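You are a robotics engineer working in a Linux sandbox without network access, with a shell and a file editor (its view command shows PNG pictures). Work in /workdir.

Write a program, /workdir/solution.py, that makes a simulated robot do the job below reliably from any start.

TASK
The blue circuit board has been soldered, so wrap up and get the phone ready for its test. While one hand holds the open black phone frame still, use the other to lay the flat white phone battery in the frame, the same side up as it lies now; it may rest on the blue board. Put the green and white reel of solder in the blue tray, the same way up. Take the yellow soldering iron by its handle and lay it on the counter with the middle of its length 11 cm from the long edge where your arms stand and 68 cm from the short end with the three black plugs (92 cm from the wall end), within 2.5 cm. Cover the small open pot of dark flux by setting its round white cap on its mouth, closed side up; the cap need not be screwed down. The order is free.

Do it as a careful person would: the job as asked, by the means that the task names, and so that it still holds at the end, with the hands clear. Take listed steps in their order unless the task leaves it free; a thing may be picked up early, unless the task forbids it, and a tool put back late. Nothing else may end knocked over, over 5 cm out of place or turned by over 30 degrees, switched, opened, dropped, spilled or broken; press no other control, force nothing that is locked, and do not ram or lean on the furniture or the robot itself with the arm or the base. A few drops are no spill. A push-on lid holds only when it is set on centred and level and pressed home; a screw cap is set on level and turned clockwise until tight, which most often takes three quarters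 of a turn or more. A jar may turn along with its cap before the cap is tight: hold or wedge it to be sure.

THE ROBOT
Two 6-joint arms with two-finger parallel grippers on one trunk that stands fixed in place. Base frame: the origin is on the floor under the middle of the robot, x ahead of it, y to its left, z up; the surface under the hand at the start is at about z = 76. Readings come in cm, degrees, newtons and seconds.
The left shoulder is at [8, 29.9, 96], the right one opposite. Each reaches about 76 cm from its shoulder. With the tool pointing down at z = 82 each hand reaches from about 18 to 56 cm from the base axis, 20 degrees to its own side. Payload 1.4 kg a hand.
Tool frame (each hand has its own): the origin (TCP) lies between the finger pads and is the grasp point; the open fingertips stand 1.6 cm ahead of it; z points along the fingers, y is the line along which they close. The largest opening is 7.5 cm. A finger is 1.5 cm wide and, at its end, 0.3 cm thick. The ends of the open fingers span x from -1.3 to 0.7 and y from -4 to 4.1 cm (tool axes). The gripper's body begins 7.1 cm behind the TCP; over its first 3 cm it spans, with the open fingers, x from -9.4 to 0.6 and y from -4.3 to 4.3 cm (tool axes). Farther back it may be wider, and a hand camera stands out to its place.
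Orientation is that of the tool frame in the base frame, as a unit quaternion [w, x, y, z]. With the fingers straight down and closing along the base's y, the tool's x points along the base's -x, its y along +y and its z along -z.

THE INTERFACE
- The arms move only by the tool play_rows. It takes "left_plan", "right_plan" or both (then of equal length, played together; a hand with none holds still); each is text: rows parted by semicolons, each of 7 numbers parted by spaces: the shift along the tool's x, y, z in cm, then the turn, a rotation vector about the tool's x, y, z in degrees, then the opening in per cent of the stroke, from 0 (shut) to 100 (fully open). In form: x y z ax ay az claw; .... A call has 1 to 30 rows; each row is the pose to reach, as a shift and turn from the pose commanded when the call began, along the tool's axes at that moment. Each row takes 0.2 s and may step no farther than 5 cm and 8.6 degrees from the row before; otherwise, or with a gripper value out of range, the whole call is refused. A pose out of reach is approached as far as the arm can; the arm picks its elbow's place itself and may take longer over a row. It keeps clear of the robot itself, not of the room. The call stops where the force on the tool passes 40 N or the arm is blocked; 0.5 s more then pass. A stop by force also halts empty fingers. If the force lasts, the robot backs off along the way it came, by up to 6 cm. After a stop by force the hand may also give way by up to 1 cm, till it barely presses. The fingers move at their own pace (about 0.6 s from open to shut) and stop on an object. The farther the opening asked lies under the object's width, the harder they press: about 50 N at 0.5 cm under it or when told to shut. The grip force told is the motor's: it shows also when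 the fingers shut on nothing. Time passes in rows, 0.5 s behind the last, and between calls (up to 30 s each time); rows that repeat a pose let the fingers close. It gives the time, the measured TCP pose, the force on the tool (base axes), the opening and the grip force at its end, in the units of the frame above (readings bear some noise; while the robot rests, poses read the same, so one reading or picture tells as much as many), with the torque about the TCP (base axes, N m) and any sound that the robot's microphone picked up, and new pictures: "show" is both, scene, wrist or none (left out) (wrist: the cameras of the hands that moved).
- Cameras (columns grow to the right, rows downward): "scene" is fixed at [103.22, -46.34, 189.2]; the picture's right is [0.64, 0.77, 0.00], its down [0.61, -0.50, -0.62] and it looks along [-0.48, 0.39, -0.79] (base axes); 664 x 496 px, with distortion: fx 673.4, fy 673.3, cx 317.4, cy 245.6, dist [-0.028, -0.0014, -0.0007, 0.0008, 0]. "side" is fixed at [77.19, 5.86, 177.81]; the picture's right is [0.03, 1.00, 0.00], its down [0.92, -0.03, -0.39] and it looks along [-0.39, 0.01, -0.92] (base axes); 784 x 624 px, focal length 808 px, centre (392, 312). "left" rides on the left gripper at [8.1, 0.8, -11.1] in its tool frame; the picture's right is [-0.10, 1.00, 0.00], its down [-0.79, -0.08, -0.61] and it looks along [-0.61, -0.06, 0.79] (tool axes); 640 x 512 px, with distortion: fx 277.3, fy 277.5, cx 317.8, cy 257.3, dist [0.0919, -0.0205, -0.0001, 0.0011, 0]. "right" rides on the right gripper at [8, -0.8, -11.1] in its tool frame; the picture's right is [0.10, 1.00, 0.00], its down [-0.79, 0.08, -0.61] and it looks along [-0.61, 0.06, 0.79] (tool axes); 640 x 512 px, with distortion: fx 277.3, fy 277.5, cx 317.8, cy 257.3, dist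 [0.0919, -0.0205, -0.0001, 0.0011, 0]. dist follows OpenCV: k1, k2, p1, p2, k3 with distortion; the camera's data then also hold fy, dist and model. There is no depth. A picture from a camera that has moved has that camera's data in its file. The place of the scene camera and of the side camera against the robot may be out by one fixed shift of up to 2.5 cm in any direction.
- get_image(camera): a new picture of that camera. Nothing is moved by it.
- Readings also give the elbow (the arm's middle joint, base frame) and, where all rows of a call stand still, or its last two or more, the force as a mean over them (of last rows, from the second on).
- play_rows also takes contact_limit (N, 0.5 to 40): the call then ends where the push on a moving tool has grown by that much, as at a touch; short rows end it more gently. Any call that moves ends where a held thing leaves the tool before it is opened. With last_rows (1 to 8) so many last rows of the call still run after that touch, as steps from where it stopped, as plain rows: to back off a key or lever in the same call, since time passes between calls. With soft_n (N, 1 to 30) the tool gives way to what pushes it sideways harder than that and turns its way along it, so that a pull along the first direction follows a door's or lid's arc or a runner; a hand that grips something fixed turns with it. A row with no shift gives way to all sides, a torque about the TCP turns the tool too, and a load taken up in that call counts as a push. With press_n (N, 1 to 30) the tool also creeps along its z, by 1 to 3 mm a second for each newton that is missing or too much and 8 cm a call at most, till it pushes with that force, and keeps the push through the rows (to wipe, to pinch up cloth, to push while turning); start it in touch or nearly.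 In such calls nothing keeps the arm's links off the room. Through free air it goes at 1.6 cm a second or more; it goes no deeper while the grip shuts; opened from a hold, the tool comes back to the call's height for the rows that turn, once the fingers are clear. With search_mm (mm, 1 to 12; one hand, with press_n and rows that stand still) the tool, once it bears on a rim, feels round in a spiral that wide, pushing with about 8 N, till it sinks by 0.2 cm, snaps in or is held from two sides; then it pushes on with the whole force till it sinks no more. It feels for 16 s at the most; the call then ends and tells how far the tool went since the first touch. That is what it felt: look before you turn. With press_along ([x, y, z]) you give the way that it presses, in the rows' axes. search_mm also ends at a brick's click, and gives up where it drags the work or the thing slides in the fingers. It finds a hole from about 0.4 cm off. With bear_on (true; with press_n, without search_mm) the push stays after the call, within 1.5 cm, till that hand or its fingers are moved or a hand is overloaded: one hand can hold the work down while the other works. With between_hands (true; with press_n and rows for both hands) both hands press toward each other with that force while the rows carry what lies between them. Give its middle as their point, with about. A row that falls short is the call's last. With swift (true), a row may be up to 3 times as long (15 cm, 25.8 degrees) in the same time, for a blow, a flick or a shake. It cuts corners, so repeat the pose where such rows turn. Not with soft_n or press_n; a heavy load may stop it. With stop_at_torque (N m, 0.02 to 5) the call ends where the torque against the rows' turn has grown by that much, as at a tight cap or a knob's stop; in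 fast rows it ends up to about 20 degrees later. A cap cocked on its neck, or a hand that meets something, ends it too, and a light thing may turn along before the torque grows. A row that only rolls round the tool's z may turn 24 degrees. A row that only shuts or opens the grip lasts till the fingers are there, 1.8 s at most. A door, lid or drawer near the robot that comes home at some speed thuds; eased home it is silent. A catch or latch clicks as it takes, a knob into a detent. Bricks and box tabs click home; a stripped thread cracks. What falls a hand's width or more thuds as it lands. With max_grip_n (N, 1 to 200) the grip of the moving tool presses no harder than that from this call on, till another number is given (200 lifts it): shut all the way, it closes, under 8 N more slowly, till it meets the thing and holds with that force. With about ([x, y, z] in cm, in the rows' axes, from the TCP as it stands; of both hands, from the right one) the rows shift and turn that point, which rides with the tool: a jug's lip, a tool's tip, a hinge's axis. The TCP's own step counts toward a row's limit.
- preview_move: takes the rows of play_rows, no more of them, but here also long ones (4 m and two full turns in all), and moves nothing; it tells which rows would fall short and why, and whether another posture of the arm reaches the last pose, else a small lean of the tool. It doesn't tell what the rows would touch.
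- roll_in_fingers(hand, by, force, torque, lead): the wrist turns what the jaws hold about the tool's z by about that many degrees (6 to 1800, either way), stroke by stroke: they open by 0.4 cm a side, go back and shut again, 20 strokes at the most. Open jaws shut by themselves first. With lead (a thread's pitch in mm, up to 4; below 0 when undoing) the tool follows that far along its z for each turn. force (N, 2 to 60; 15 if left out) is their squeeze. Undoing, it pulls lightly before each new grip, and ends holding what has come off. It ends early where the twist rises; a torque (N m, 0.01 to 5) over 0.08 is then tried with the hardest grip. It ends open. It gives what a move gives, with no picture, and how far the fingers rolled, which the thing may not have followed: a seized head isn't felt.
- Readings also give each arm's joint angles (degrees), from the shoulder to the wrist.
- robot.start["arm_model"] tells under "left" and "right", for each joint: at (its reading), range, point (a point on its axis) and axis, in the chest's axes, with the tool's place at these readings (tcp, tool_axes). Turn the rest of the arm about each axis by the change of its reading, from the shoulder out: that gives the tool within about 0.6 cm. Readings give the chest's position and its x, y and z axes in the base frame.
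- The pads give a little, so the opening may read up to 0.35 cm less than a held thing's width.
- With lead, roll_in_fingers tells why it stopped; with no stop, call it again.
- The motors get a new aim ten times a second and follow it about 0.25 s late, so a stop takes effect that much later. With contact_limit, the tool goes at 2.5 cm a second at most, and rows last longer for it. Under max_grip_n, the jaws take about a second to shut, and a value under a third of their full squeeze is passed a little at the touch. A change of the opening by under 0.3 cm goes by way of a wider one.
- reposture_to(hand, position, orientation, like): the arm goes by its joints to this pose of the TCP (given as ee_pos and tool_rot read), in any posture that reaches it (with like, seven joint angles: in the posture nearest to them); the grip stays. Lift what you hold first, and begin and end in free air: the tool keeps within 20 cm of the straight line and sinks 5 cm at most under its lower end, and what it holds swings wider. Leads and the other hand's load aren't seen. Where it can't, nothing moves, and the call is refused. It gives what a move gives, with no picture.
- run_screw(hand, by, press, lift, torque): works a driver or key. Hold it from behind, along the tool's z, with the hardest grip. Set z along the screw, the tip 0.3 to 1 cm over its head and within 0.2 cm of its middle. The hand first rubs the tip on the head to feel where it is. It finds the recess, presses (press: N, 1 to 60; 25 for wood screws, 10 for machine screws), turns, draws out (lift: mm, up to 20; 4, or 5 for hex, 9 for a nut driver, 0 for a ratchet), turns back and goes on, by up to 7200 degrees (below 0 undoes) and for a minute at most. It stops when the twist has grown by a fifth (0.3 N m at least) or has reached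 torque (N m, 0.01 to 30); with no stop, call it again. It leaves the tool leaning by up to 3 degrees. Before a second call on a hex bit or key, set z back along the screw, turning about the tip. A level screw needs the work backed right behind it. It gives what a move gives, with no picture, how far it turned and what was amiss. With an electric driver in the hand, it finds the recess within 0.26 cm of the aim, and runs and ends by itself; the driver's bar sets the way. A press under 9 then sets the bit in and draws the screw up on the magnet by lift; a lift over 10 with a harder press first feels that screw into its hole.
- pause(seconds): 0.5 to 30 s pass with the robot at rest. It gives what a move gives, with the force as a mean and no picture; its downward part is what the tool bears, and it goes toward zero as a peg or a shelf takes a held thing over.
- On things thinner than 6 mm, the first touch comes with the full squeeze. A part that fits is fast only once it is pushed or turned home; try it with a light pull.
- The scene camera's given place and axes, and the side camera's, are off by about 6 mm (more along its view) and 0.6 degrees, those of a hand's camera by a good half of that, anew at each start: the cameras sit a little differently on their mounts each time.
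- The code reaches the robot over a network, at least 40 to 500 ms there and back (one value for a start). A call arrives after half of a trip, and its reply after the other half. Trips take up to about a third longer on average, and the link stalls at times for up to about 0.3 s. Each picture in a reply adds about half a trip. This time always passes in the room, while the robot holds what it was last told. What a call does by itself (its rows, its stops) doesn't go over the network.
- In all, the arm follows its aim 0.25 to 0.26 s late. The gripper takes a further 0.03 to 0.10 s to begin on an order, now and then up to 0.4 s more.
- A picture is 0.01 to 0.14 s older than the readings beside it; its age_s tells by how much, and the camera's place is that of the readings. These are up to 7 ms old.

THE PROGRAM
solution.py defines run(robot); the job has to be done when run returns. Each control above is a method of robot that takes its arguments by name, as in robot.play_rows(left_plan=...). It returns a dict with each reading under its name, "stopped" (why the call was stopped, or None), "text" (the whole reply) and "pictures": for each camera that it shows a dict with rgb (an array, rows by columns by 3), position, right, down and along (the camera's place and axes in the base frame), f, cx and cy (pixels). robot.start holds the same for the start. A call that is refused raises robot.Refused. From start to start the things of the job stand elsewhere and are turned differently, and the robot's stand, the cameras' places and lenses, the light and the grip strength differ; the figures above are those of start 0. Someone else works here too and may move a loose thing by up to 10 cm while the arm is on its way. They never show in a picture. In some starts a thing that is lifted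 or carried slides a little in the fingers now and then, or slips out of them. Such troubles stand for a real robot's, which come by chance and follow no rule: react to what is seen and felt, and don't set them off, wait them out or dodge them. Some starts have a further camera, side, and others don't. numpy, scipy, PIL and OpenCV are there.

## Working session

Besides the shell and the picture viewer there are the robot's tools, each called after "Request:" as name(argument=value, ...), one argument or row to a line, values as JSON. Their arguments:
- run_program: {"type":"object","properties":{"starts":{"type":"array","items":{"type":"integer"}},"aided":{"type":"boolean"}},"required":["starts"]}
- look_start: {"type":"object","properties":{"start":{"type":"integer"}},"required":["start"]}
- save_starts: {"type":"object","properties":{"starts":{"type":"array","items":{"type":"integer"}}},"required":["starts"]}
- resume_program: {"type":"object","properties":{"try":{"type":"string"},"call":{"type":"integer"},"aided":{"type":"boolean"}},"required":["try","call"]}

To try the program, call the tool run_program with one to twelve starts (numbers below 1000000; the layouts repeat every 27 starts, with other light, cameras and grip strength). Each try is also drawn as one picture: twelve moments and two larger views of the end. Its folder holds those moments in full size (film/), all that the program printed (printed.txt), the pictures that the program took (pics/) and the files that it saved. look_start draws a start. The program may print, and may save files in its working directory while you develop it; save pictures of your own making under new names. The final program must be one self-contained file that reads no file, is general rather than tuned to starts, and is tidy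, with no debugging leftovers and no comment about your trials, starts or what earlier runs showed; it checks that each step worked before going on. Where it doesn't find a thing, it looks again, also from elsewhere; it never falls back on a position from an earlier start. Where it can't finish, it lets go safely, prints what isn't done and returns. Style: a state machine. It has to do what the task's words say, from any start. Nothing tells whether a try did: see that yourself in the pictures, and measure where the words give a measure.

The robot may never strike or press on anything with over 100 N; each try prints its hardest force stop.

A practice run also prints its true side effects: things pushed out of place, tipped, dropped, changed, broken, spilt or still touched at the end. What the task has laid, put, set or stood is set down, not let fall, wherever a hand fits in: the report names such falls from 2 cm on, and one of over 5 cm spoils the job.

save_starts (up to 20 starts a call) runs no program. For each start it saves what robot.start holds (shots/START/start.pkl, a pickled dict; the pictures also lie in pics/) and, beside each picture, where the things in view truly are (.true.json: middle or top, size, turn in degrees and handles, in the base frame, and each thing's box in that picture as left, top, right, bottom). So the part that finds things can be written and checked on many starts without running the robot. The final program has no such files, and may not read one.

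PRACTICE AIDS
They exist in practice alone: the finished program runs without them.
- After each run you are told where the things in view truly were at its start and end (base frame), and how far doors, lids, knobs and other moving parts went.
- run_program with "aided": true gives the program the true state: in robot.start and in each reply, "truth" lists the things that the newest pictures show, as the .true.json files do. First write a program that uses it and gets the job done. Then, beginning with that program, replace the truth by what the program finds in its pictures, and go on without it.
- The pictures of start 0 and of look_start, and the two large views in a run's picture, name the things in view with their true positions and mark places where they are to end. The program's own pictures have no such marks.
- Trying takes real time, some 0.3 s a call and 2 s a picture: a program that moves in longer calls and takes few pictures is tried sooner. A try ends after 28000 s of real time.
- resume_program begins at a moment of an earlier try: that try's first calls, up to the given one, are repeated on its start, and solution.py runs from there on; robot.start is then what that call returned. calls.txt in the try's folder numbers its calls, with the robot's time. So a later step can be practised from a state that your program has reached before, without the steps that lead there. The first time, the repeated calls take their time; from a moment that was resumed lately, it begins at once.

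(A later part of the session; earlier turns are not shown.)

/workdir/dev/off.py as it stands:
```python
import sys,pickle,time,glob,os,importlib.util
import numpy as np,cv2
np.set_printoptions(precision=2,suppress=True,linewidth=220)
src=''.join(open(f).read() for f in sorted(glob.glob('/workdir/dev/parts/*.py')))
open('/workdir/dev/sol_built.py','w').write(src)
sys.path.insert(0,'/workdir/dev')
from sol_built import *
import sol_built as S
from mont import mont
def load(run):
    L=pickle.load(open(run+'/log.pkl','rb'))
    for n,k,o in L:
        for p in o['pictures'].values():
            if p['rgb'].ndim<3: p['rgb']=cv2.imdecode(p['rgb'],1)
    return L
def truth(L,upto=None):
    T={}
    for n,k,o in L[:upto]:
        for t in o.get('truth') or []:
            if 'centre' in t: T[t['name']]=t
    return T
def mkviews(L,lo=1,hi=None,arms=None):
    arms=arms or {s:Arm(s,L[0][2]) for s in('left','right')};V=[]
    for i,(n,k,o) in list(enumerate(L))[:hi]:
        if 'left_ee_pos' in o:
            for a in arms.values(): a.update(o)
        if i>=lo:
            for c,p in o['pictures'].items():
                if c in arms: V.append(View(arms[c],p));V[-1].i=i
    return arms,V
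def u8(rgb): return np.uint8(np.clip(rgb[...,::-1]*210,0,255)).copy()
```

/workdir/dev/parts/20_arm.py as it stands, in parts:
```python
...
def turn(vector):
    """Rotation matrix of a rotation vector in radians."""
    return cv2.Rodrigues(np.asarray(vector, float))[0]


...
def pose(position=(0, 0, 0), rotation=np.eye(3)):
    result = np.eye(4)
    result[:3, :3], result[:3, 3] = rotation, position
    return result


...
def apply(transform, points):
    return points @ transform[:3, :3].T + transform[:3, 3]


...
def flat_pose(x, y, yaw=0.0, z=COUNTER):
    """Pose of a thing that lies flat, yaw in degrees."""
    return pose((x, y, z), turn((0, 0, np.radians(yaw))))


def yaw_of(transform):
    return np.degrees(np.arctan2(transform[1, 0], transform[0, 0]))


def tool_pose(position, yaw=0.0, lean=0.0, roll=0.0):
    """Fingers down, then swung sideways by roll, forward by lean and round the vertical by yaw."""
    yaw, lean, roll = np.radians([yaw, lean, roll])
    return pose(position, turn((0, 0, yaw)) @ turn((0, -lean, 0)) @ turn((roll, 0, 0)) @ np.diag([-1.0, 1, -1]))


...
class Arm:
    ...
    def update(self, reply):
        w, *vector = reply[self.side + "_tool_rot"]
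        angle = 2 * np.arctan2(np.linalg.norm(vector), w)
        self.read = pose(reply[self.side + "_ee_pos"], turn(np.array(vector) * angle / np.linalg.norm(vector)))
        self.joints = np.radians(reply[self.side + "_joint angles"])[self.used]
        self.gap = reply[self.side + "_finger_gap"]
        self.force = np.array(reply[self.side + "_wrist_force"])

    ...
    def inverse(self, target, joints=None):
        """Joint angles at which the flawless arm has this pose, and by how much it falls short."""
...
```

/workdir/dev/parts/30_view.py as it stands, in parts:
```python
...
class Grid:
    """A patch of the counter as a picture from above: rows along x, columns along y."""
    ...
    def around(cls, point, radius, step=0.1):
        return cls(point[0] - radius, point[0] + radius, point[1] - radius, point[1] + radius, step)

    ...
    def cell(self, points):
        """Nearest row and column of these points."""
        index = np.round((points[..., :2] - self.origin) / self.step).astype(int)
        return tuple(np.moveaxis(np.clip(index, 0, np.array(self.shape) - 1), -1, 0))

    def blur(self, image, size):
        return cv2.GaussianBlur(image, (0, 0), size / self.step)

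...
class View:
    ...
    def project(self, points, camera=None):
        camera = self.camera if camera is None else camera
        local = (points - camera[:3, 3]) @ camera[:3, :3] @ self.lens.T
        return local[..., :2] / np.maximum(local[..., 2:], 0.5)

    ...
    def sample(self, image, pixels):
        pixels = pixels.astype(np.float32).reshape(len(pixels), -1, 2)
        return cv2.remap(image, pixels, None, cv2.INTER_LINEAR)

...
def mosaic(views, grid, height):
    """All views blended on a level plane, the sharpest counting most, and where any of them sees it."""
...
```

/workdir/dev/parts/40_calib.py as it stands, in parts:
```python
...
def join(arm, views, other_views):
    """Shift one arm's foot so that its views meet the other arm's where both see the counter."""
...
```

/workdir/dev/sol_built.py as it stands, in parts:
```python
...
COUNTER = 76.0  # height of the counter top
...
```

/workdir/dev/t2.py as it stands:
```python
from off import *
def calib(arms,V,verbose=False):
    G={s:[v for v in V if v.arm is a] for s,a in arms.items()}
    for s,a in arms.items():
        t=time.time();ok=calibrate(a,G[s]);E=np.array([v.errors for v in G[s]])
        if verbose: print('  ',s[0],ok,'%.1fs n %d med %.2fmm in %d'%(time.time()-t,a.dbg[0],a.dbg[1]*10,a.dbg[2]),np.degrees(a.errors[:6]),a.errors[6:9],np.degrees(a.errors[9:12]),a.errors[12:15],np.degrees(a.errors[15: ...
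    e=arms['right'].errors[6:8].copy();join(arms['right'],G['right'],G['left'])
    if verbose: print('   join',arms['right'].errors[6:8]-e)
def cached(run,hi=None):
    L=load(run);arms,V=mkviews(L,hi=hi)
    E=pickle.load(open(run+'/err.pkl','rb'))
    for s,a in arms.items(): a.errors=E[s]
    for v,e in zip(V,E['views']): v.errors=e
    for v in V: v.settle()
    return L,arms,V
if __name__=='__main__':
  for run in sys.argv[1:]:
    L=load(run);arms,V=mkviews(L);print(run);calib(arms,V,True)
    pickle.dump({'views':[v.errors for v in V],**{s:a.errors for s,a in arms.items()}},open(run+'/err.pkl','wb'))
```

View /workdir/view/a.png

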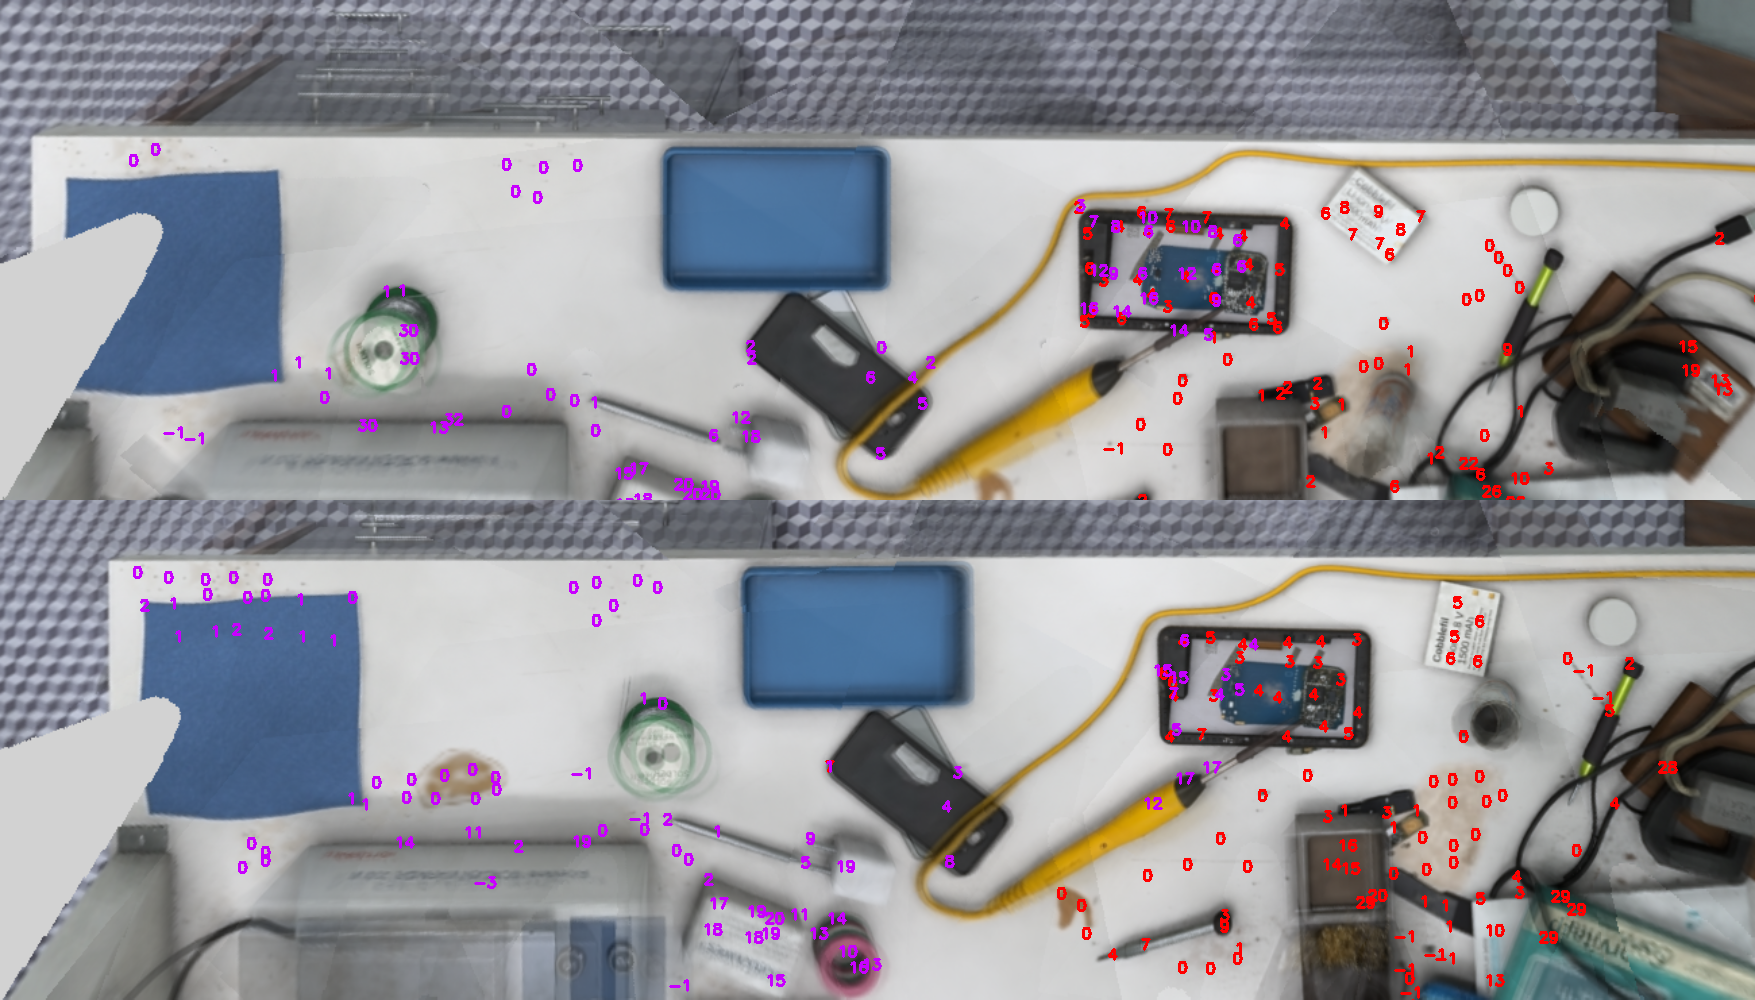

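```bash
cd /workdir; cat > dev/parts/50_find.py <<'E'


# ---------------------------------------------------------------- finding things

def ramp(values, low, high):
    return np.clip((values - low) / (high - low), 0, 1)


def traits(rgb, seen, grid):
    """How much each place of a mosaic has of each trait, from 0 to 1."""
    red, green, blue = cv2.split(np.maximum(rgb, 0))
    grey, most = (red + green + blue) / 3, np.maximum(np.maximum(red, green), blue) + 0.05
    smooth = grid.blur(grey, 0.06)
    ink = cv2.morphologyEx(smooth, cv2.MORPH_BLACKHAT, grid.disc(0.7))
    white = ramp(grey, 0.5, 0.75) * ramp((most - np.minimum(np.minimum(red, green), blue)) / most, 0.35, 0.2)
    found = {
        "blue": ramp((blue - red) / most, 0.2, 0.4) * ramp((blue - green) / most, 0.03, 0.12),
        "green": ramp((green - np.maximum(red, blue)) / most, 0.05, 0.2),
        "yellow": ramp((green - blue) / most, 0.2, 0.4) * ramp((red - green) / most, 0.0, 0.1) * ramp(red, 0.3, 0.5),
        "dark": ramp(most, 0.65, 0.35),
        "white": white,
        "print": cv2.dilate(ramp(ink, 0.02, 0.09), grid.disc(0.5)) * white,
    }
    found = {name: np.where(seen, image, np.float32(0.5)) for name, image in found.items()}
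    found.update({"no " + name: 1 - image for name, image in found.items()})
    slope = np.dstack(np.gradient(np.log(smooth + 0.1), grid.step)) * cv2.erode(np.float32(seen), np.ones((5, 5)))[..., None]
    found["darker outside"] = -slope / (np.linalg.norm(slope, axis=2, keepdims=True) + 0.12)
    found["lighter outside"] = -found["darker outside"]
    return found


class Box:
    """A rectangle with round corners, whose middle lies on the x axis of a thing."""

    def __init__(self, length, width, radius=0.0, middle=0.0):
        self.half, self.radius, self.middle = np.array([length, width]) / 2, radius, middle

    def distance(self, x, y):
        """From the outline, negative inside."""
        x, y = np.abs(x - self.middle) - self.half[0] + self.radius, np.abs(y) - self.half[1] + self.radius
        return np.hypot(np.maximum(x, 0), np.maximum(y, 0)) + np.minimum(np.maximum(x, y), 0) - self.radius

    def outline(self, step=0.2):
        """Points of the outline and their outward normals."""
        core, points, normals = self.half - self.radius, [], []
        for quarter, (sign_x, sign_y) in enumerate(((1, 1), (-1, 1), (-1, -1), (1, -1))):
            corner = core * (sign_x, sign_y)
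            for angle in quarter * np.pi / 2 + np.arange(0, np.pi / 2, step / max(self.radius, 1e-3)):
                normals.append(np.array([np.cos(angle), np.sin(angle)]))
                points.append(corner + self.radius * normals[-1])
            normal = np.round([np.cos((quarter + 1) * np.pi / 2), np.sin((quarter + 1) * np.pi / 2)])
            for run in np.arange(0, 2 * core[quarter % 2], step):
                normals.append(normal)
                points.append(corner + self.radius * normal + run * np.array([-normal[1], normal[0]]))
        return np.array(points) + (self.middle, 0), np.array(normals)


def disc(diameter):
    return Box(diameter, diameter, diameter / 2)


class Kind:
    """What a thing looks like from above.

    Each sign is a trait that holds between two distances from the outline of a box. They are sought on the
    plane at height `level`. `rim` is an edge of the top face, darker outside (1) or inside (-1), for a fine fit.
    """

    def __init__(self, name, body, height, level, period, step, least, signs, rim=None):
        self.name, self.body, self.height, self.level = name, body, height, level
        self.period, self.step, self.least, self.signs, self.rim = period, step, least, signs, rim
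        self.reach = np.linalg.norm(body.half) + 1.5

    def scores(self, found, grid, yaw):
        """How well the thing, turned so, fits at each place of the grid."""
        along = np.arange(-round(self.reach / grid.step), round(self.reach / grid.step) + 1) * grid.step
        x, y = along[:, None], along[None, :]
        cos, sin = np.cos(np.radians(yaw)), np.sin(np.radians(yaw))
        result = 1.0
        for trait, box, inner, outer in self.signs:
            distance = box.distance(cos * x + sin * y, cos * y - sin * x)
            area = np.clip(np.minimum(distance - inner, outer - distance) / grid.step + 0.5, 0, 1)
            area = area / area.sum()
            if found[trait].ndim == 2:
                mean = cv2.filter2D(found[trait], -1, area)
            else:
                mean = sum(cv2.filter2D(np.ascontiguousarray(found[trait][..., axis]), -1, area * normal)
                           for axis, normal in enumerate(np.gradient(distance, grid.step)))
            result = result * np.maximum(mean, 0)
        return result

    def best(self, views, grid, yaws, base, allowed=True):
        found = traits(*mosaic(views, grid, base + self.level), grid)
        best = (-1, None)
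        for yaw in yaws:
            scores = self.scores(found, grid, yaw) * allowed
            if scores.max() > best[0]:
                best = (scores.max(), flat_pose(*grid.place(*np.unravel_index(scores.argmax(), scores.shape)), yaw, COUNTER + base))
        return best

    def search(self, views, centre, radius, base=0.0):
        """Score and pose of the best fit within this radius, for a thing that stands `base` over the counter."""
        grid = Grid.around(centre, radius + self.reach, self.step)
        yaw_step = np.degrees(2 * self.step / (self.reach - 1.5))
        yaws = np.arange(0, self.period, yaw_step) if self.period else [0]
        score, place = self.best(views, grid, yaws, base, np.hypot(grid.x - centre[0], grid.y - centre[1]) <= radius)
        grid = Grid.around(place[:2, 3], 1 + self.reach, self.step / 2.5)
        yaws = yaw_of(place) + np.linspace(-0.8, 0.8, 9) * yaw_step if self.period else [0]
        return self.best(views, grid, yaws, base, np.hypot(grid.x - place[0, 3], grid.y - place[1, 3]) <= 1)


def kinds():
    tray, reel, frame = Box(16, 10, 1.0), disc(5.4), Box(15.6, 8.6, 1.0)
    battery, cap, mouth = Box(6.3, 4.5, 0.1), disc(3.45), disc(2.6)
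    handle, grip, collar = Box(13.6, 1.5, 0.5, -2.8), Box(13.6, 2.3, 0.5, -2.8), Box(1.2, 1.3, 0.3, 4.7)
    return (
        Kind("tray", tray, 1.6, 0.8, 180, 0.3, 0.45, [("blue", tray, -1.5, 0), ("blue", tray, -9, 0), ("no blue", tray, 0, 1.2)]),
        Kind("reel", reel, 3.0, 3.0, 0, 0.15, 0.2, [("green", reel, -0.45, 0), ("white", reel, -1.9, -0.55), ("dark", reel, -9, -2.3)],
             rim=(disc(4.5), 1)),
        Kind("iron", Box(26.9, 2.2, 0.5), 2.2, 1.1, 360, 0.3, 0.25,
             [("yellow", handle, -9, 0), ("no yellow", grip, 0, 0.9), ("dark", collar, -9, 0)]),
        Kind("frame", frame, 0.7, 0.35, 180, 0.25, 0.25,
             [("dark", frame, -0.7, 0), ("no dark", frame, 0, 0.8), ("no white", frame, -9, 0), ("no dark", frame, -1.7, -1.0)]),
        Kind("battery", battery, 0.55, 0.55, 180, 0.12, 0.1,
             [("darker outside", battery, -0.1, 0.1), ("white", battery, -9, 0), ("print", battery, -9, -0.5)], rim=(battery, 1)),
        Kind("cap", cap, 0.95, 0.95, 0, 0.1, 0.2,
             [("darker outside", cap, -0.08, 0.08), ("white", cap, -9, -0.1), ("no print", cap, -9, -0.4)], rim=(cap, 1)),
        Kind("pot", disc(3.1), 4.7, 4.7, 0, 0.1, 0.25,
             [("lighter outside", mouth, -0.15, 0.15), ("dark", mouth, -9, -0.25), ("no dark", mouth, 0.2, 0.5)], rim=(mouth, -1)),
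    )


TRAY, REEL, IRON, FRAME, BATTERY, CAP, POT = kinds()


def rim_offsets(kind, place, view, span):
    """Points and normals of a thing's rim, how far outward of each the picture has an edge, and how sure that is."""
    box, polarity = kind.rim
    points, normals = box.outline()
    points = apply(place, np.c_[points, np.full(len(points), kind.height)])
    normals = normals @ place[:3, :2].T
    tangents = np.cross(place[:3, 2], normals)
    pixels = view.project(points)
    outward, along = ((view.project(points + 0.01 * way) - pixels) / 0.01 for way in (normals, tangents))
    along /= np.linalg.norm(along, axis=1, keepdims=True) + 1e-9
    across = along[:, ::-1] * (1, -1)
    detail = (across * outward).sum(1)
    across, detail = across * np.sign(detail)[:, None], np.abs(detail) + 1e-6
    steps = np.arange(-14, 14.1, 0.5)
    probes = pixels[:, None] + across[:, None] * steps[:, None]
    shade = sum(view.sample(view.rgb, probes + along[:, None] * side).mean(2) for side in (-1, 0, 1)) / 3
    clear = view.sample(np.float32(view.clear), probes) > 0.99
    fall = polarity * (shade[:, :-4] - shade[:, 4:]) * (clear[:, :-4] & clear[:, 4:])
    offsets = steps[2:-2] / detail[:, None]
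    peaks = (fall > np.roll(fall, 1, 1)) & (fall >= np.roll(fall, -1, 1)) & (np.abs(steps[2:-2]) < 12.5)
    index = (np.sqrt(np.maximum(fall, 0)) * peaks * np.exp(-(offsets / span) ** 2 / 2)).argmax(1)
    before, peak, after = (fall[np.arange(len(fall)), np.clip(index + k, 0, fall.shape[1] - 1)] for k in (-1, 0, 1))
    offset = (steps[2:-2][index] + 0.25 * (after - before) / np.maximum(2 * peak - before - after, 1e-6)) / detail
    return points, normals, offset, ramp(peak, 0.01, 0.08) * (index > 0) * (detail > 3) * detail


def fit_rim(kind, place, views, height_spread=0.3):
    """The pose at which a thing's rim meets the edges in these views."""
    height = place[2, 3]
    for span in (0.25, 0.2, 0.12, 0.08, 0.06, 0.06):
        rows, misses = [np.diag([1, 1, 1 / height_spread, 10])], [[0, 0, (height - place[2, 3]) / height_spread, 0]]
        for view in views:
            points, normals, offsets, weight = rim_offsets(kind, place, view, span)
            rays = points - view.camera[:3, 3]
            rise = -(normals * rays).sum(1) / (rays @ place[:3, 2])
            spin = np.cross(points - place[:3, 3], normals)[:, 2]
            weight = weight * 0.5 / (1 + (offsets / span) ** 2)
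            rows.append(np.c_[normals[:, :2], rise, spin] * weight[:, None])
            misses.append(offsets * weight)
        step = np.linalg.lstsq(np.vstack(rows), np.concatenate(misses), rcond=None)[0]
        place = pose(place[:3, 3] + step[:3], turn((0, 0, step[3])) @ place[:3, :3])
    return place
E
cat > dev/t6.py <<'E'
from t2 import *
NAMES={TRAY:'blue parts tray',REEL:'solder reel',IRON:'yellow soldering iron',FRAME:'phone frame',BATTERY:'white phone battery',CAP:'white flux pot cap',POT:'small flux pot'}
def rigid(A,B):
    a,b=A-A.mean(0),B-B.mean(0);th=np.arctan2((a[:,0]*b[:,1]-a[:,1]*b[:,0]).sum(),(a*b).sum());R=turn((0,0,th))[:2,:2]
    return (lambda P:(P-A.mean(0))@R.T+B.mean(0)),np.degrees(th)
if __name__=='__main__':
  for run in sys.argv[1:]:
    L,arms,VV=cached(run);T=truth(L);out={};t=time.time()
    for k,n in NAMES.items():
        a=arms['right' if k in(TRAY,REEL) else 'left'];V=[v for v in VV if v.arm is a]
        c=(52,-28) if k in (TRAY,REEL) else (52,25)
        s,p=k.search(V,c,28)
        g=Grid.around(c,28+k.reach,k.step)
        s2,p2=k.best(V,g,np.arange(0,k.period,np.degrees(2*k.step/(k.reach-1.5))) if k.period else [0],0,(np.hypot(g.x-p[0,3],g.y-p[1,3])>k.reach*0.8)&(np.hypot(g.x-c[0],g.y-c[1])<28))
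        q=fit_rim(k,p,V) if k.rim else p
        out[k]=(s,s2,p2,p,q)
    K=[FRAME,BATTERY,CAP,POT];f,th=rigid(np.array([out[k][4][:2,3] for k in K]),np.array([T[NAMES[k]]['centre'][:2] for k in K]))
    print(run,'rot %.2f t %.1f'%(th,time.time()-t))
    for k,(s,s2,p2,p,q) in out.items():
        t=T[NAMES[k]];per=k.period or 1e-9
        print('   %-8s %.2f next %.2f at %s coarse %s fine %s z %.2f yaw %.1f'%(k.name,s,s2,p2[:2,3].round(),f(p[:2,3])-t['centre'][:2],f(q[:2,3])-t['centre'][:2],q[2,3]-76,(yaw_of(q)+th-t['yaw']+per/2)%per-per/2))
E
python3 dev/t6.py runs/006_*
```

```text
runs/006_start0 rot -0.31 t 19.3
   tray     0.81 next 0.60 at [ 51. -53.] coarse [-0.11  0.09] fine [-0.11  0.09] z 0.00 yaw 0.1
   reel     0.81 next 0.12 at [ 24. -30.] coarse [-1.44  0.27] fine [-1.51  0.25] z 0.18 yaw 0.0
   iron     0.93 next 0.35 at [31. 35.] coarse [ 0.73 -1.32] fine [ 0.73 -1.32] z 0.00 yaw -0.6
   frame    0.46 next 0.19 at [78. 36.] coarse [ 0.03 -0.1 ] fine [ 0.03 -0.1 ] z 0.00 yaw 0.5
   battery  0.66 next 0.19 at [29. 19.] coarse [-0.05 -0.01] fine [-0.05  0.  ] z -0.04 yaw 0.1
   cap      0.89 next 0.59 at [68. 36.] coarse [-0.07  0.09] fine [-0.03  0.13] z -0.07 yaw 0.0
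   pot      0.91 next 0.42 at [60.  0.] coarse [0.11 0.02] fine [ 0.05 -0.03] z 0.16 yaw 0.0
runs/006_start1 rot 0.09 t 20.9
   tray     0.84 next 0.22 at [ 45. -55.] coarse [-0.04  0.12] fine [-0.04  0.12] z 0.00 yaw 0.5
   reel     0.83 next 0.12 at [ 24. -30.] coarse [ 1.07 -0.53] fine [ 1.07 -0.5 ] z 0.18 yaw -0.0
   iron     0.93 next 0.43 at [75. 40.] coarse [ 0.79 -1.44] fine [ 0.79 -1.44] z 0.00 yaw 0.3
   frame    0.47 next 0.24 at [74. 38.] coarse [ 0.02 -0.12] fine [ 0.02 -0.12] z 0.00 yaw 0.2
   battery  0.67 next 0.20 at [27. 17.] coarse [-0.03  0.01] fine [-0.04  0.01] z -0.08 yaw -0.3
   cap      0.89 next 0.64 at [54. 36.] coarse [-0.08  0.07] fine [-0.04  0.11] z -0.09 yaw -0.0
   pot      0.88 next 0.38 at [50.  9.] coarse [ 0.05 -0.03] fine [ 0.06 -0.  ] z 0.12 yaw -0.0
runs/006_start10 rot 0.24 t 18.3
   tray     0.79 next 0.22 at [ 55. -56.] coarse [-0.04 -0.17] fine [-0.04 -0.17] z 0.00 yaw -0.8
   reel     0.85 next 0.12 at [ 24. -30.] coarse [ 0.36 -1.59] fine [ 0.28 -1.56] z 0.11 yaw -0.0
   iron     0.91 next 0.37 at [29. 34.] coarse [ 0.85 -1.58] fine [ 0.85 -1.58] z 0.00 yaw -0.5
   frame    0.45 next 0.17 at [79. 20.] coarse [ 0.03 -0.13] fine [ 0.03 -0.13] z 0.00 yaw 0.4
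   battery  0.63 next 0.24 at [29. 20.] coarse [-0.04  0.02] fine [-0.06  0.02] z 0.09 yaw -0.1
   cap      0.88 next 0.62 at [65. 35.] coarse [-0.08  0.13] fine [-0.06  0.13] z -0.09 yaw -0.0
   pot      0.71 next 0.50 at [59.  8.] coarse [0.16 0.01] fine [ 0.09 -0.02] z 0.11 yaw -0.0
runs/006_start5 rot -0.35 t 19.9
   tray     0.82 next 0.63 at [ 50. -53.] coarse [-0.06  0.02] fine [-0.06  0.02] z 0.00 yaw 0.0
   reel     0.80 next 0.12 at [ 24. -30.] coarse [ 1.13 -0.26] fine [ 1.09 -0.3 ] z 0.15 yaw -0.0
   iron     0.93 next 0.34 at [26. 34.] coarse [ 0.8 -1.4] fine [ 0.8 -1.4] z 0.00 yaw -0.1
   frame    0.45 next 0.25 at [78. 32.] coarse [ 0.02 -0.13] fine [ 0.02 -0.13] z 0.00 yaw 0.4
   battery  0.66 next 0.21 at [26. 17.] coarse [-0.03 -0.  ] fine [-0.04  0.01] z -0.07 yaw 0.0
   cap      0.89 next 0.59 at [59. 41.] coarse [-0.08  0.06] fine [-0.03  0.11] z -0.09 yaw -0.0
   pot      0.88 next 0.42 at [54. 14.] coarse [-0.01  0.02] fine [0.04 0.01] z 0.07 yaw -0.0
runs/006_start7 rot -0.13 t 20.7
   tray     0.83 next 0.63 at [ 51. -53.] coarse [-0.24  0.27] fine [-0.24  0.27] z 0.00 yaw -0.5
   reel     0.82 next 0.12 at [ 24. -30.] coarse [-1.88  0.09] fine [-1.86  0.02] z 0.21 yaw -0.0
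   iron     0.93 next 0.34 at [29. 34.] coarse [ 0.67 -1.34] fine [ 0.67 -1.34] z 0.00 yaw -0.9
   frame    0.41 next 0.21 at [79. 31.] coarse [ 0.04 -0.  ] fine [ 0.04 -0.  ] z 0.00 yaw -0.0
   battery  0.37 next 0.17 at [28. 18.] coarse [-0.01 -0.01] fine [-0.09 -0.08] z 0.18 yaw 1.2
   cap      0.86 next 0.62 at [67. 36.] coarse [-0.06  0.06] fine [-0.05  0.09] z -0.09 yaw -0.0
   pot      0.86 next 0.43 at [59. -0.] coarse [ 0.04 -0.07] fine [ 0.1  -0.01] z 0.01 yaw -0.0
runs/006_start8 rot -0.73 t 19.0
   tray     0.76 next 0.62 at [ 56. -53.] coarse [-0.04  0.17] fine [-0.04  0.17] z 0.00 yaw 0.4
   reel     0.83 next 0.12 at [ 24. -30.] coarse [-0.46 -1.46] fine [-0.54 -1.43] z 0.11 yaw -0.0
   iron     0.91 next 0.34 at [28. 35.] coarse [ 0.78 -1.34] fine [ 0.78 -1.34] z 0.00 yaw -0.5
   frame    0.44 next 0.17 at [40. 43.] coarse [ 0.06 -0.11] fine [ 0.06 -0.11] z 0.00 yaw 0.0
   battery  0.61 next 0.21 at [26. 16.] coarse [-0.1  -0.01] fine [-0.15 -0.03] z 0.09 yaw -0.3
   cap      0.87 next 0.56 at [71. 36.] coarse [-0.05  0.07] fine [0.01 0.12] z -0.09 yaw -0.0
   pot      0.88 next 0.49 at [59. 14.] coarse [0.18 0.02] fine [0.07 0.01] z 0.16 yaw -0.0
```

```bash
cd /workdir; cat > dev/t7.py <<'E'
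from t6 import *
L,arms,VV=cached('runs/006_start5');T=truth(L);V=[v for v in VV if v.arm.side=='left']
P={k:(lambda p:fit_rim(k,p,V) if k.rim else p)(k.search(V,T[NAMES[k]]['centre'],2)[1]) for k in(FRAME,BATTERY,CAP,POT)}
f,th=rigid(np.array([T[NAMES[k]]['centre'][:2] for k in P]),np.array([p[:2,3] for p in P.values()]))
t=T['yellow soldering iron'];c=f(np.array(t['centre'][:2]));g=Grid.around(c,16,0.02)
out=[]
for h in(1.1,):
    im=u8(mosaic(V,g,h)[0]);im=cv2.warpAffine(im,cv2.getRotationMatrix2D((800,800),90-t['yaw']-th,1),(1600,1600))[680:920]
    for k in range(-15,16): cv2.line(im,(800+k*50,0),(800+k*50,12),(0,0,255),1);cv2.putText(im,str(k),(795+k*50,28),0,0.45,(0,0,255),1)
    for k in range(-2,3): cv2.line(im,(0,120+k*50),(30,120+k*50),(0,0,255),1)
    out.append(im)
g=Grid.around(P[FRAME][:2,3],16,0.02);im=u8(mosaic(V,g,.5)[0])[540:1060]
for k in range(-15,16): cv2.line(im,(800+k*50,0),(800+k*50,12),(0,0,255),1);cv2.putText(im,str(k),(795+k*50,28),0,0.45,(0,0,255),1)
cv2.imwrite('view/a.png',np.vstack(out+[im]))
def hand(x,y,z,yaw,lean,roll=0): return tool_pose((x,y,z),yaw,lean,roll)@pose((-0.05,0,-1.2))
def tab(name,arm,p,yaw,rolls):
    for roll in rolls:
        o=[]
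        for lean in(20,25,30,35,40,45):
            q,e=arm.inverse(hand(*p,yaw,lean,roll));o.append('%d:%s'%(lean,'--' if e>.01 else '%d'%np.degrees(q[2])))
        print(name,p,yaw,'roll',roll,' '.join(o))
tab('iron',arms['left'],(62.8,6,77.2),-59,(0,10,15,20,25))
tab('goal',arms['left'],(55,-3.5,77.1),8,(0,-10,-15,-20,-25))
for yaw in(45,60,75): tab('hold',arms['right'],(51.7,11.7,77.2),yaw,(0,-10,-20))
tab('pot',arms['left'],(63.6,28.8,81.5),0,(0,));tab('pot',arms['left'],(63.6,28.8,86.5),0,(0,))
tab('reel',arms['right'],(60,-42.7,77),-13,(0,))
tab('bat',arms['left'],(54.5,16,77.2),-90,(0,))
E
python3 dev/t7.py
```

```text
iron (62.8, 6, 77.2) -59 roll 0 20:-- 25:-- 30:-- 35:28 40:46 45:57
iron (62.8, 6, 77.2) -59 roll 10 20:-- 25:-- 30:39 35:52 40:62 45:70
iron (62.8, 6, 77.2) -59 roll 15 20:-- 25:31 30:48 35:59 40:67 45:75
iron (62.8, 6, 77.2) -59 roll 20 20:-- 25:42 30:54 35:64 40:72 45:78
iron (62.8, 6, 77.2) -59 roll 25 20:32 25:49 30:59 35:68 40:75 45:81
goal (55, -3.5, 77.1) 8 roll 0 20:-- 25:-- 30:27 35:44 40:55 45:63
goal (55, -3.5, 77.1) 8 roll -10 20:20 25:43 30:55 35:64 40:71 45:77
goal (55, -3.5, 77.1) 8 roll -15 20:40 25:53 30:62 35:70 40:77 45:82
goal (55, -3.5, 77.1) 8 roll -20 20:50 25:60 30:68 35:75 40:81 45:87
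goal (55, -3.5, 77.1) 8 roll -25 20:57 25:66 30:73 35:79 40:85 45:90
hold (51.7, 11.7, 77.2) 45 roll 0 20:-- 25:-- 30:24 35:48 40:61 45:71
hold (51.7, 11.7, 77.2) 45 roll -10 20:-- 25:-- 30:23 35:47 40:60 45:70
hold (51.7, 11.7, 77.2) 45 roll -20 20:-- 25:-- 30:-- 35:42 40:57 45:67
hold (51.7, 11.7, 77.2) 60 roll 0 20:-- 25:-- 30:-- 35:44 40:58 45:67
hold (51.7, 11.7, 77.2) 60 roll -10 20:-- 25:-- 30:35 35:52 40:64 45:73
hold (51.7, 11.7, 77.2) 60 roll -20 20:-- 25:-- 30:42 35:56 40:66 45:75
hold (51.7, 11.7, 77.2) 75 roll 0 20:-- 25:-- 30:-- 35:30 40:48 45:58
hold (51.7, 11.7, 77.2) 75 roll -10 20:-- 25:-- 30:37 35:52 40:62 45:70
hold (51.7, 11.7, 77.2) 75 roll -20 20:-- 25:37 30:52 35:62 40:70 45:77
pot (63.6, 28.8, 81.5) 0 roll 0 20:-- 25:42 30:57 35:69 40:78 45:86
pot (63.6, 28.8, 86.5) 0 roll 0 20:-- 25:26 30:49 35:63 40:74 45:82
reel (60, -42.7, 77) -13 roll 0 20:47 25:61 30:72 35:81 40:89 45:96
bat (54.5, 16, 77.2) -90 roll 0 20:57 25:60 30:62 35:64 40:65 45:66
```

View /workdir/view/a.png

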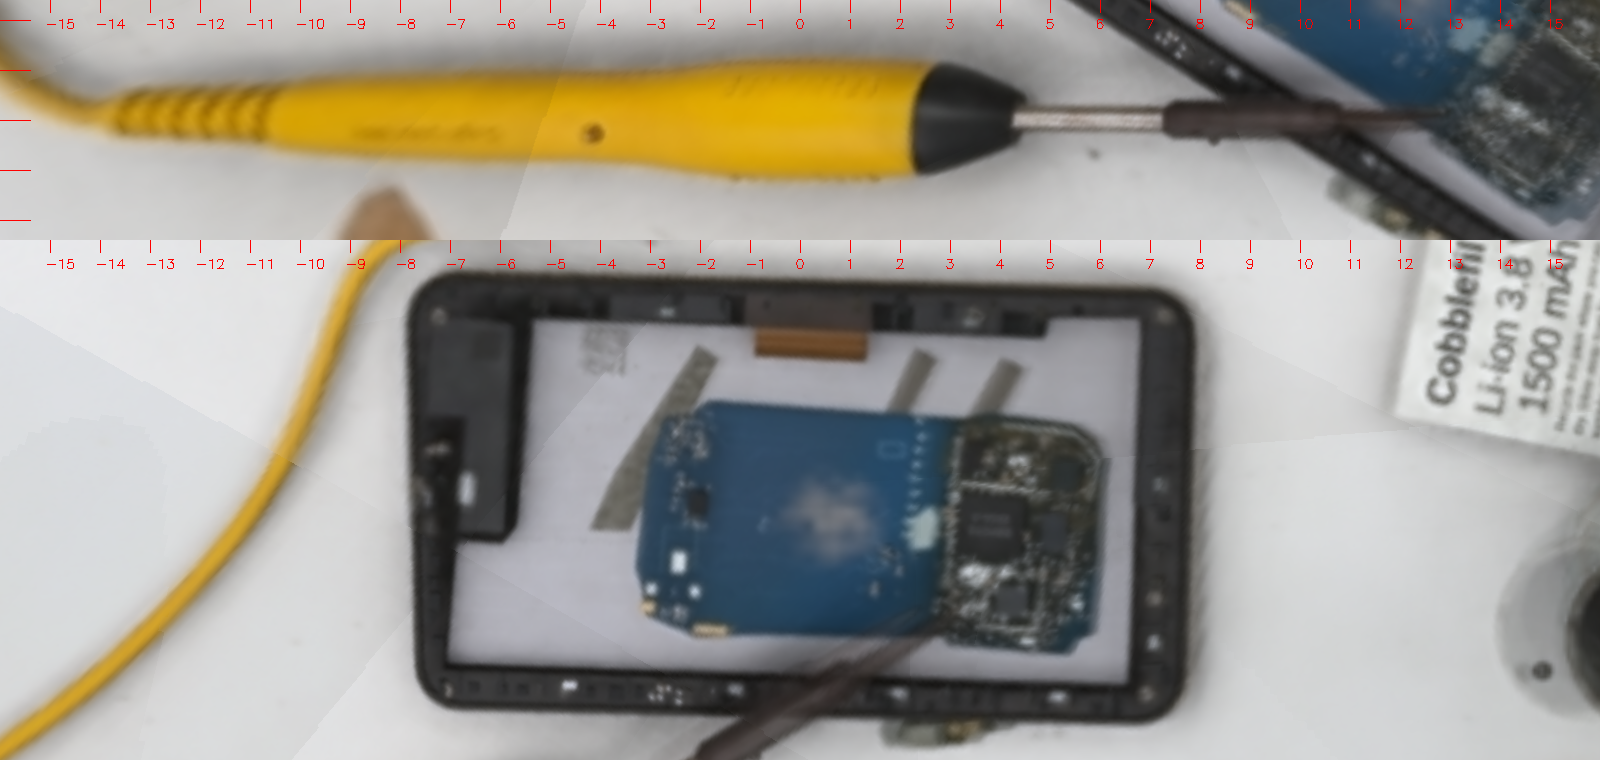

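```bash
cd /workdir; python3 - <<'E'
s=open('dev/parts/50_find.py').read()
s=s.replace('handle, grip, collar = Box(13.6, 1.5, 0.5, -2.8), Box(13.6, 2.3, 0.5, -2.8), Box(1.2, 1.3, 0.3, 4.7)',
 'handle, grip, collar = Box(12.6, 1.6, 0.5, -4.0), Box(12.6, 2.4, 0.5, -4.0), Box(1.3, 1.4, 0.3, 2.95)')
s=s.replace('''Box(16, 10, 1.0), disc(5.4)''','''Box(10, 16, 1.0), disc(5.4)''')
s=s.replace('''[("blue", tray, -1.5, 0), ("blue", tray, -9, 0), ("no blue", tray, 0, 1.2)]),''','''
             [("blue", tray, -9, 0), ("no blue", tray, 0, 1.2), ("no blue", Box(1, 14, 0, 5.8), -9, 0), ("no blue", Box(1, 14, 0, -5.8), -9, 0)]),''')
s=s.replace('0.3, 0.45, \n','0.3, 0.45,\n')
s+='''

def counter_corner(views):
    """Pose of the counter's near corner at the plug end: x points across the counter, y along its edge."""
    grid = Grid(*views[0].arm.region)
    rgb, seen = mosaic(views, grid, 0.0)
    grey = grid.blur(rgb.mean(2), 0.08)
    rise = np.clip(np.gradient(grey, axis=0), -0.03, 0.03) * cv2.erode(np.float32(seen), np.ones((5, 5)))
    x, y, best = grid.x + 0 * grid.y, grid.y + 0 * grid.x, (-np.inf, 0, 0)
    for angle in np.radians(np.arange(-12, 12.01, 0.15)):
        lines = np.round((x * np.cos(angle) + y * np.sin(angle)) / grid.step).astype(int).ravel()
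        votes = np.bincount(lines, rise.ravel())
        best = max(best, (votes.max(), votes.argmax() * grid.step, angle))
    strength, edge, angle = best
    corner = flat_pose(0, 0, np.degrees(angle), 0) @ pose((edge, 0, COUNTER))

    along = np.arange(grid.y.min() + 8, 0, grid.step)
    strip = grid.cell(apply(corner, np.array([[(u, v, 0) for u in np.arange(0.8, 6, 0.2)] for v in along])))
    patterned = np.abs(grey - grid.blur(grey, 0.5)) > 0.025
    plain = (~patterned & ((grey > 0.7) | (traits(rgb, seen, grid)["blue"] > 0.6)) & seen)[strip].mean(1)
    split = np.cumsum(0.55 - plain).argmax()
    near = np.arange(max(split - 10, 0), min(split + 10, len(along)))
    end = near[np.gradient(grey[strip].mean(1))[near].argmax()]
    if strength < 8 or end < 20 or seen[strip][end - 20:end + 20].mean() < 0.7:
        return None
    return corner @ pose((0, along[end], 0))
'''
open('dev/parts/50_find.py','w').write(s)
E
cat > dev/t8.py <<'E'
from t6 import *
for run in sys.argv[1:]:
    L,arms,VV=cached(run);T=truth(L);V=[v for v in VV if v.arm.side=='left']
    P={k:(lambda p:fit_rim(k,p,V) if k.rim else p)(k.search(V,T[NAMES[k]]['centre'],2)[1]) for k in(FRAME,BATTERY,CAP,IRON)}
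    f,th=rigid(np.array([p[:2,3] for p in P.values()]),np.array([T[NAMES[k]]['centre'][:2] for k in P]))
    t=time.time();c=counter_corner([v for v in VV if v.arm.side=='right']);fr=np.array(T['phone frame']['centre'][:2])
    print(run,'%.1fs'%(time.time()-t),None if c is None else (f(c[:2,3])-fr+(9.5,85.5),f(apply(c,np.array([11,68,0]))[:2])-fr-(1.5,-17.5),round(yaw_of(c)+th,2)),'iron',f(P[IRON][:2,3])-T[NAMES[IRON]]['centre'][:2])
E
python3 dev/t8.py runs/006_*
```

```text
runs/006_start0 1.0s (array([-0.36,  3.2 ]), array([-0.37,  3.2 ]), np.float64(0.01)) iron [-0.04  0.04]
runs/006_start1 1.0s (array([-0.34,  3.09]), array([-0.4,  3.1]), np.float64(0.05)) iron [ 0.01 -0.02]
runs/006_start10 0.7s (array([0.07, 9.19]), array([-0.27,  9.24]), np.float64(0.28)) iron [-0.02 -0.03]
runs/006_start5 0.8s (array([-0.26, -0.47]), array([-0.2 , -0.48]), np.float64(-0.05)) iron [-0.05  0.08]
runs/006_start7 0.9s (array([-0.75, -0.24]), array([-0.19, -0.34]), np.float64(-0.47)) iron [-0.15  0.13]
runs/006_start8 1.0s (array([-0.54,  7.89]), array([-0.22,  7.84]), np.float64(-0.27)) iron [-0.03  0.1 ]
```

```bash
cd /workdir; python3 - <<'E'
s=open('dev/parts/50_find.py').read()
i=s.index('    along = np.arange(grid.y.min() + 8')
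s=s[:i]+'''    along = np.arange(grid.y.min() + 2, 0, grid.step)
    strip = grid.cell(apply(corner, np.array([[(u, v, 0) for u in np.arange(0.8, 6, 0.2)] for v in along])))
    top = np.maximum(ramp(grey, 0.7, 0.88), traits(rgb, seen, grid)["blue"])
    end = np.cumsum(((0.55 - top) * seen)[strip].mean(1)).argmax()
    if strength < 8 or end < 30 or seen[strip][end - 20:end + 20].mean() < 0.6:
        return None
    return corner @ pose((0, along[end], 0))
'''
open('dev/parts/50_find.py','w').write(s)
E
python3 dev/t8.py runs/006_*
```

```text
runs/006_start0 0.8s (array([-0.36, -0.5 ]), array([-0.37, -0.5 ]), np.float64(0.01)) iron [-0.04  0.04]
runs/006_start1 0.7s (array([-0.33, -0.61]), array([-0.39, -0.6 ]), np.float64(0.05)) iron [ 0.01 -0.02]
runs/006_start10 0.8s (array([ 0.11, -0.61]), array([-0.22, -0.56]), np.float64(0.28)) iron [-0.02 -0.03]
runs/006_start5 0.8s (array([-0.26, -0.57]), array([-0.2 , -0.58]), np.float64(-0.05)) iron [-0.05  0.08]
runs/006_start7 0.8s (array([-0.75, -0.34]), array([-0.19, -0.44]), np.float64(-0.47)) iron [-0.15  0.13]
runs/006_start8 0.7s (array([-0.58, -0.51]), array([-0.26, -0.56]), np.float64(-0.27)) iron [-0.03  0.1 ]
```

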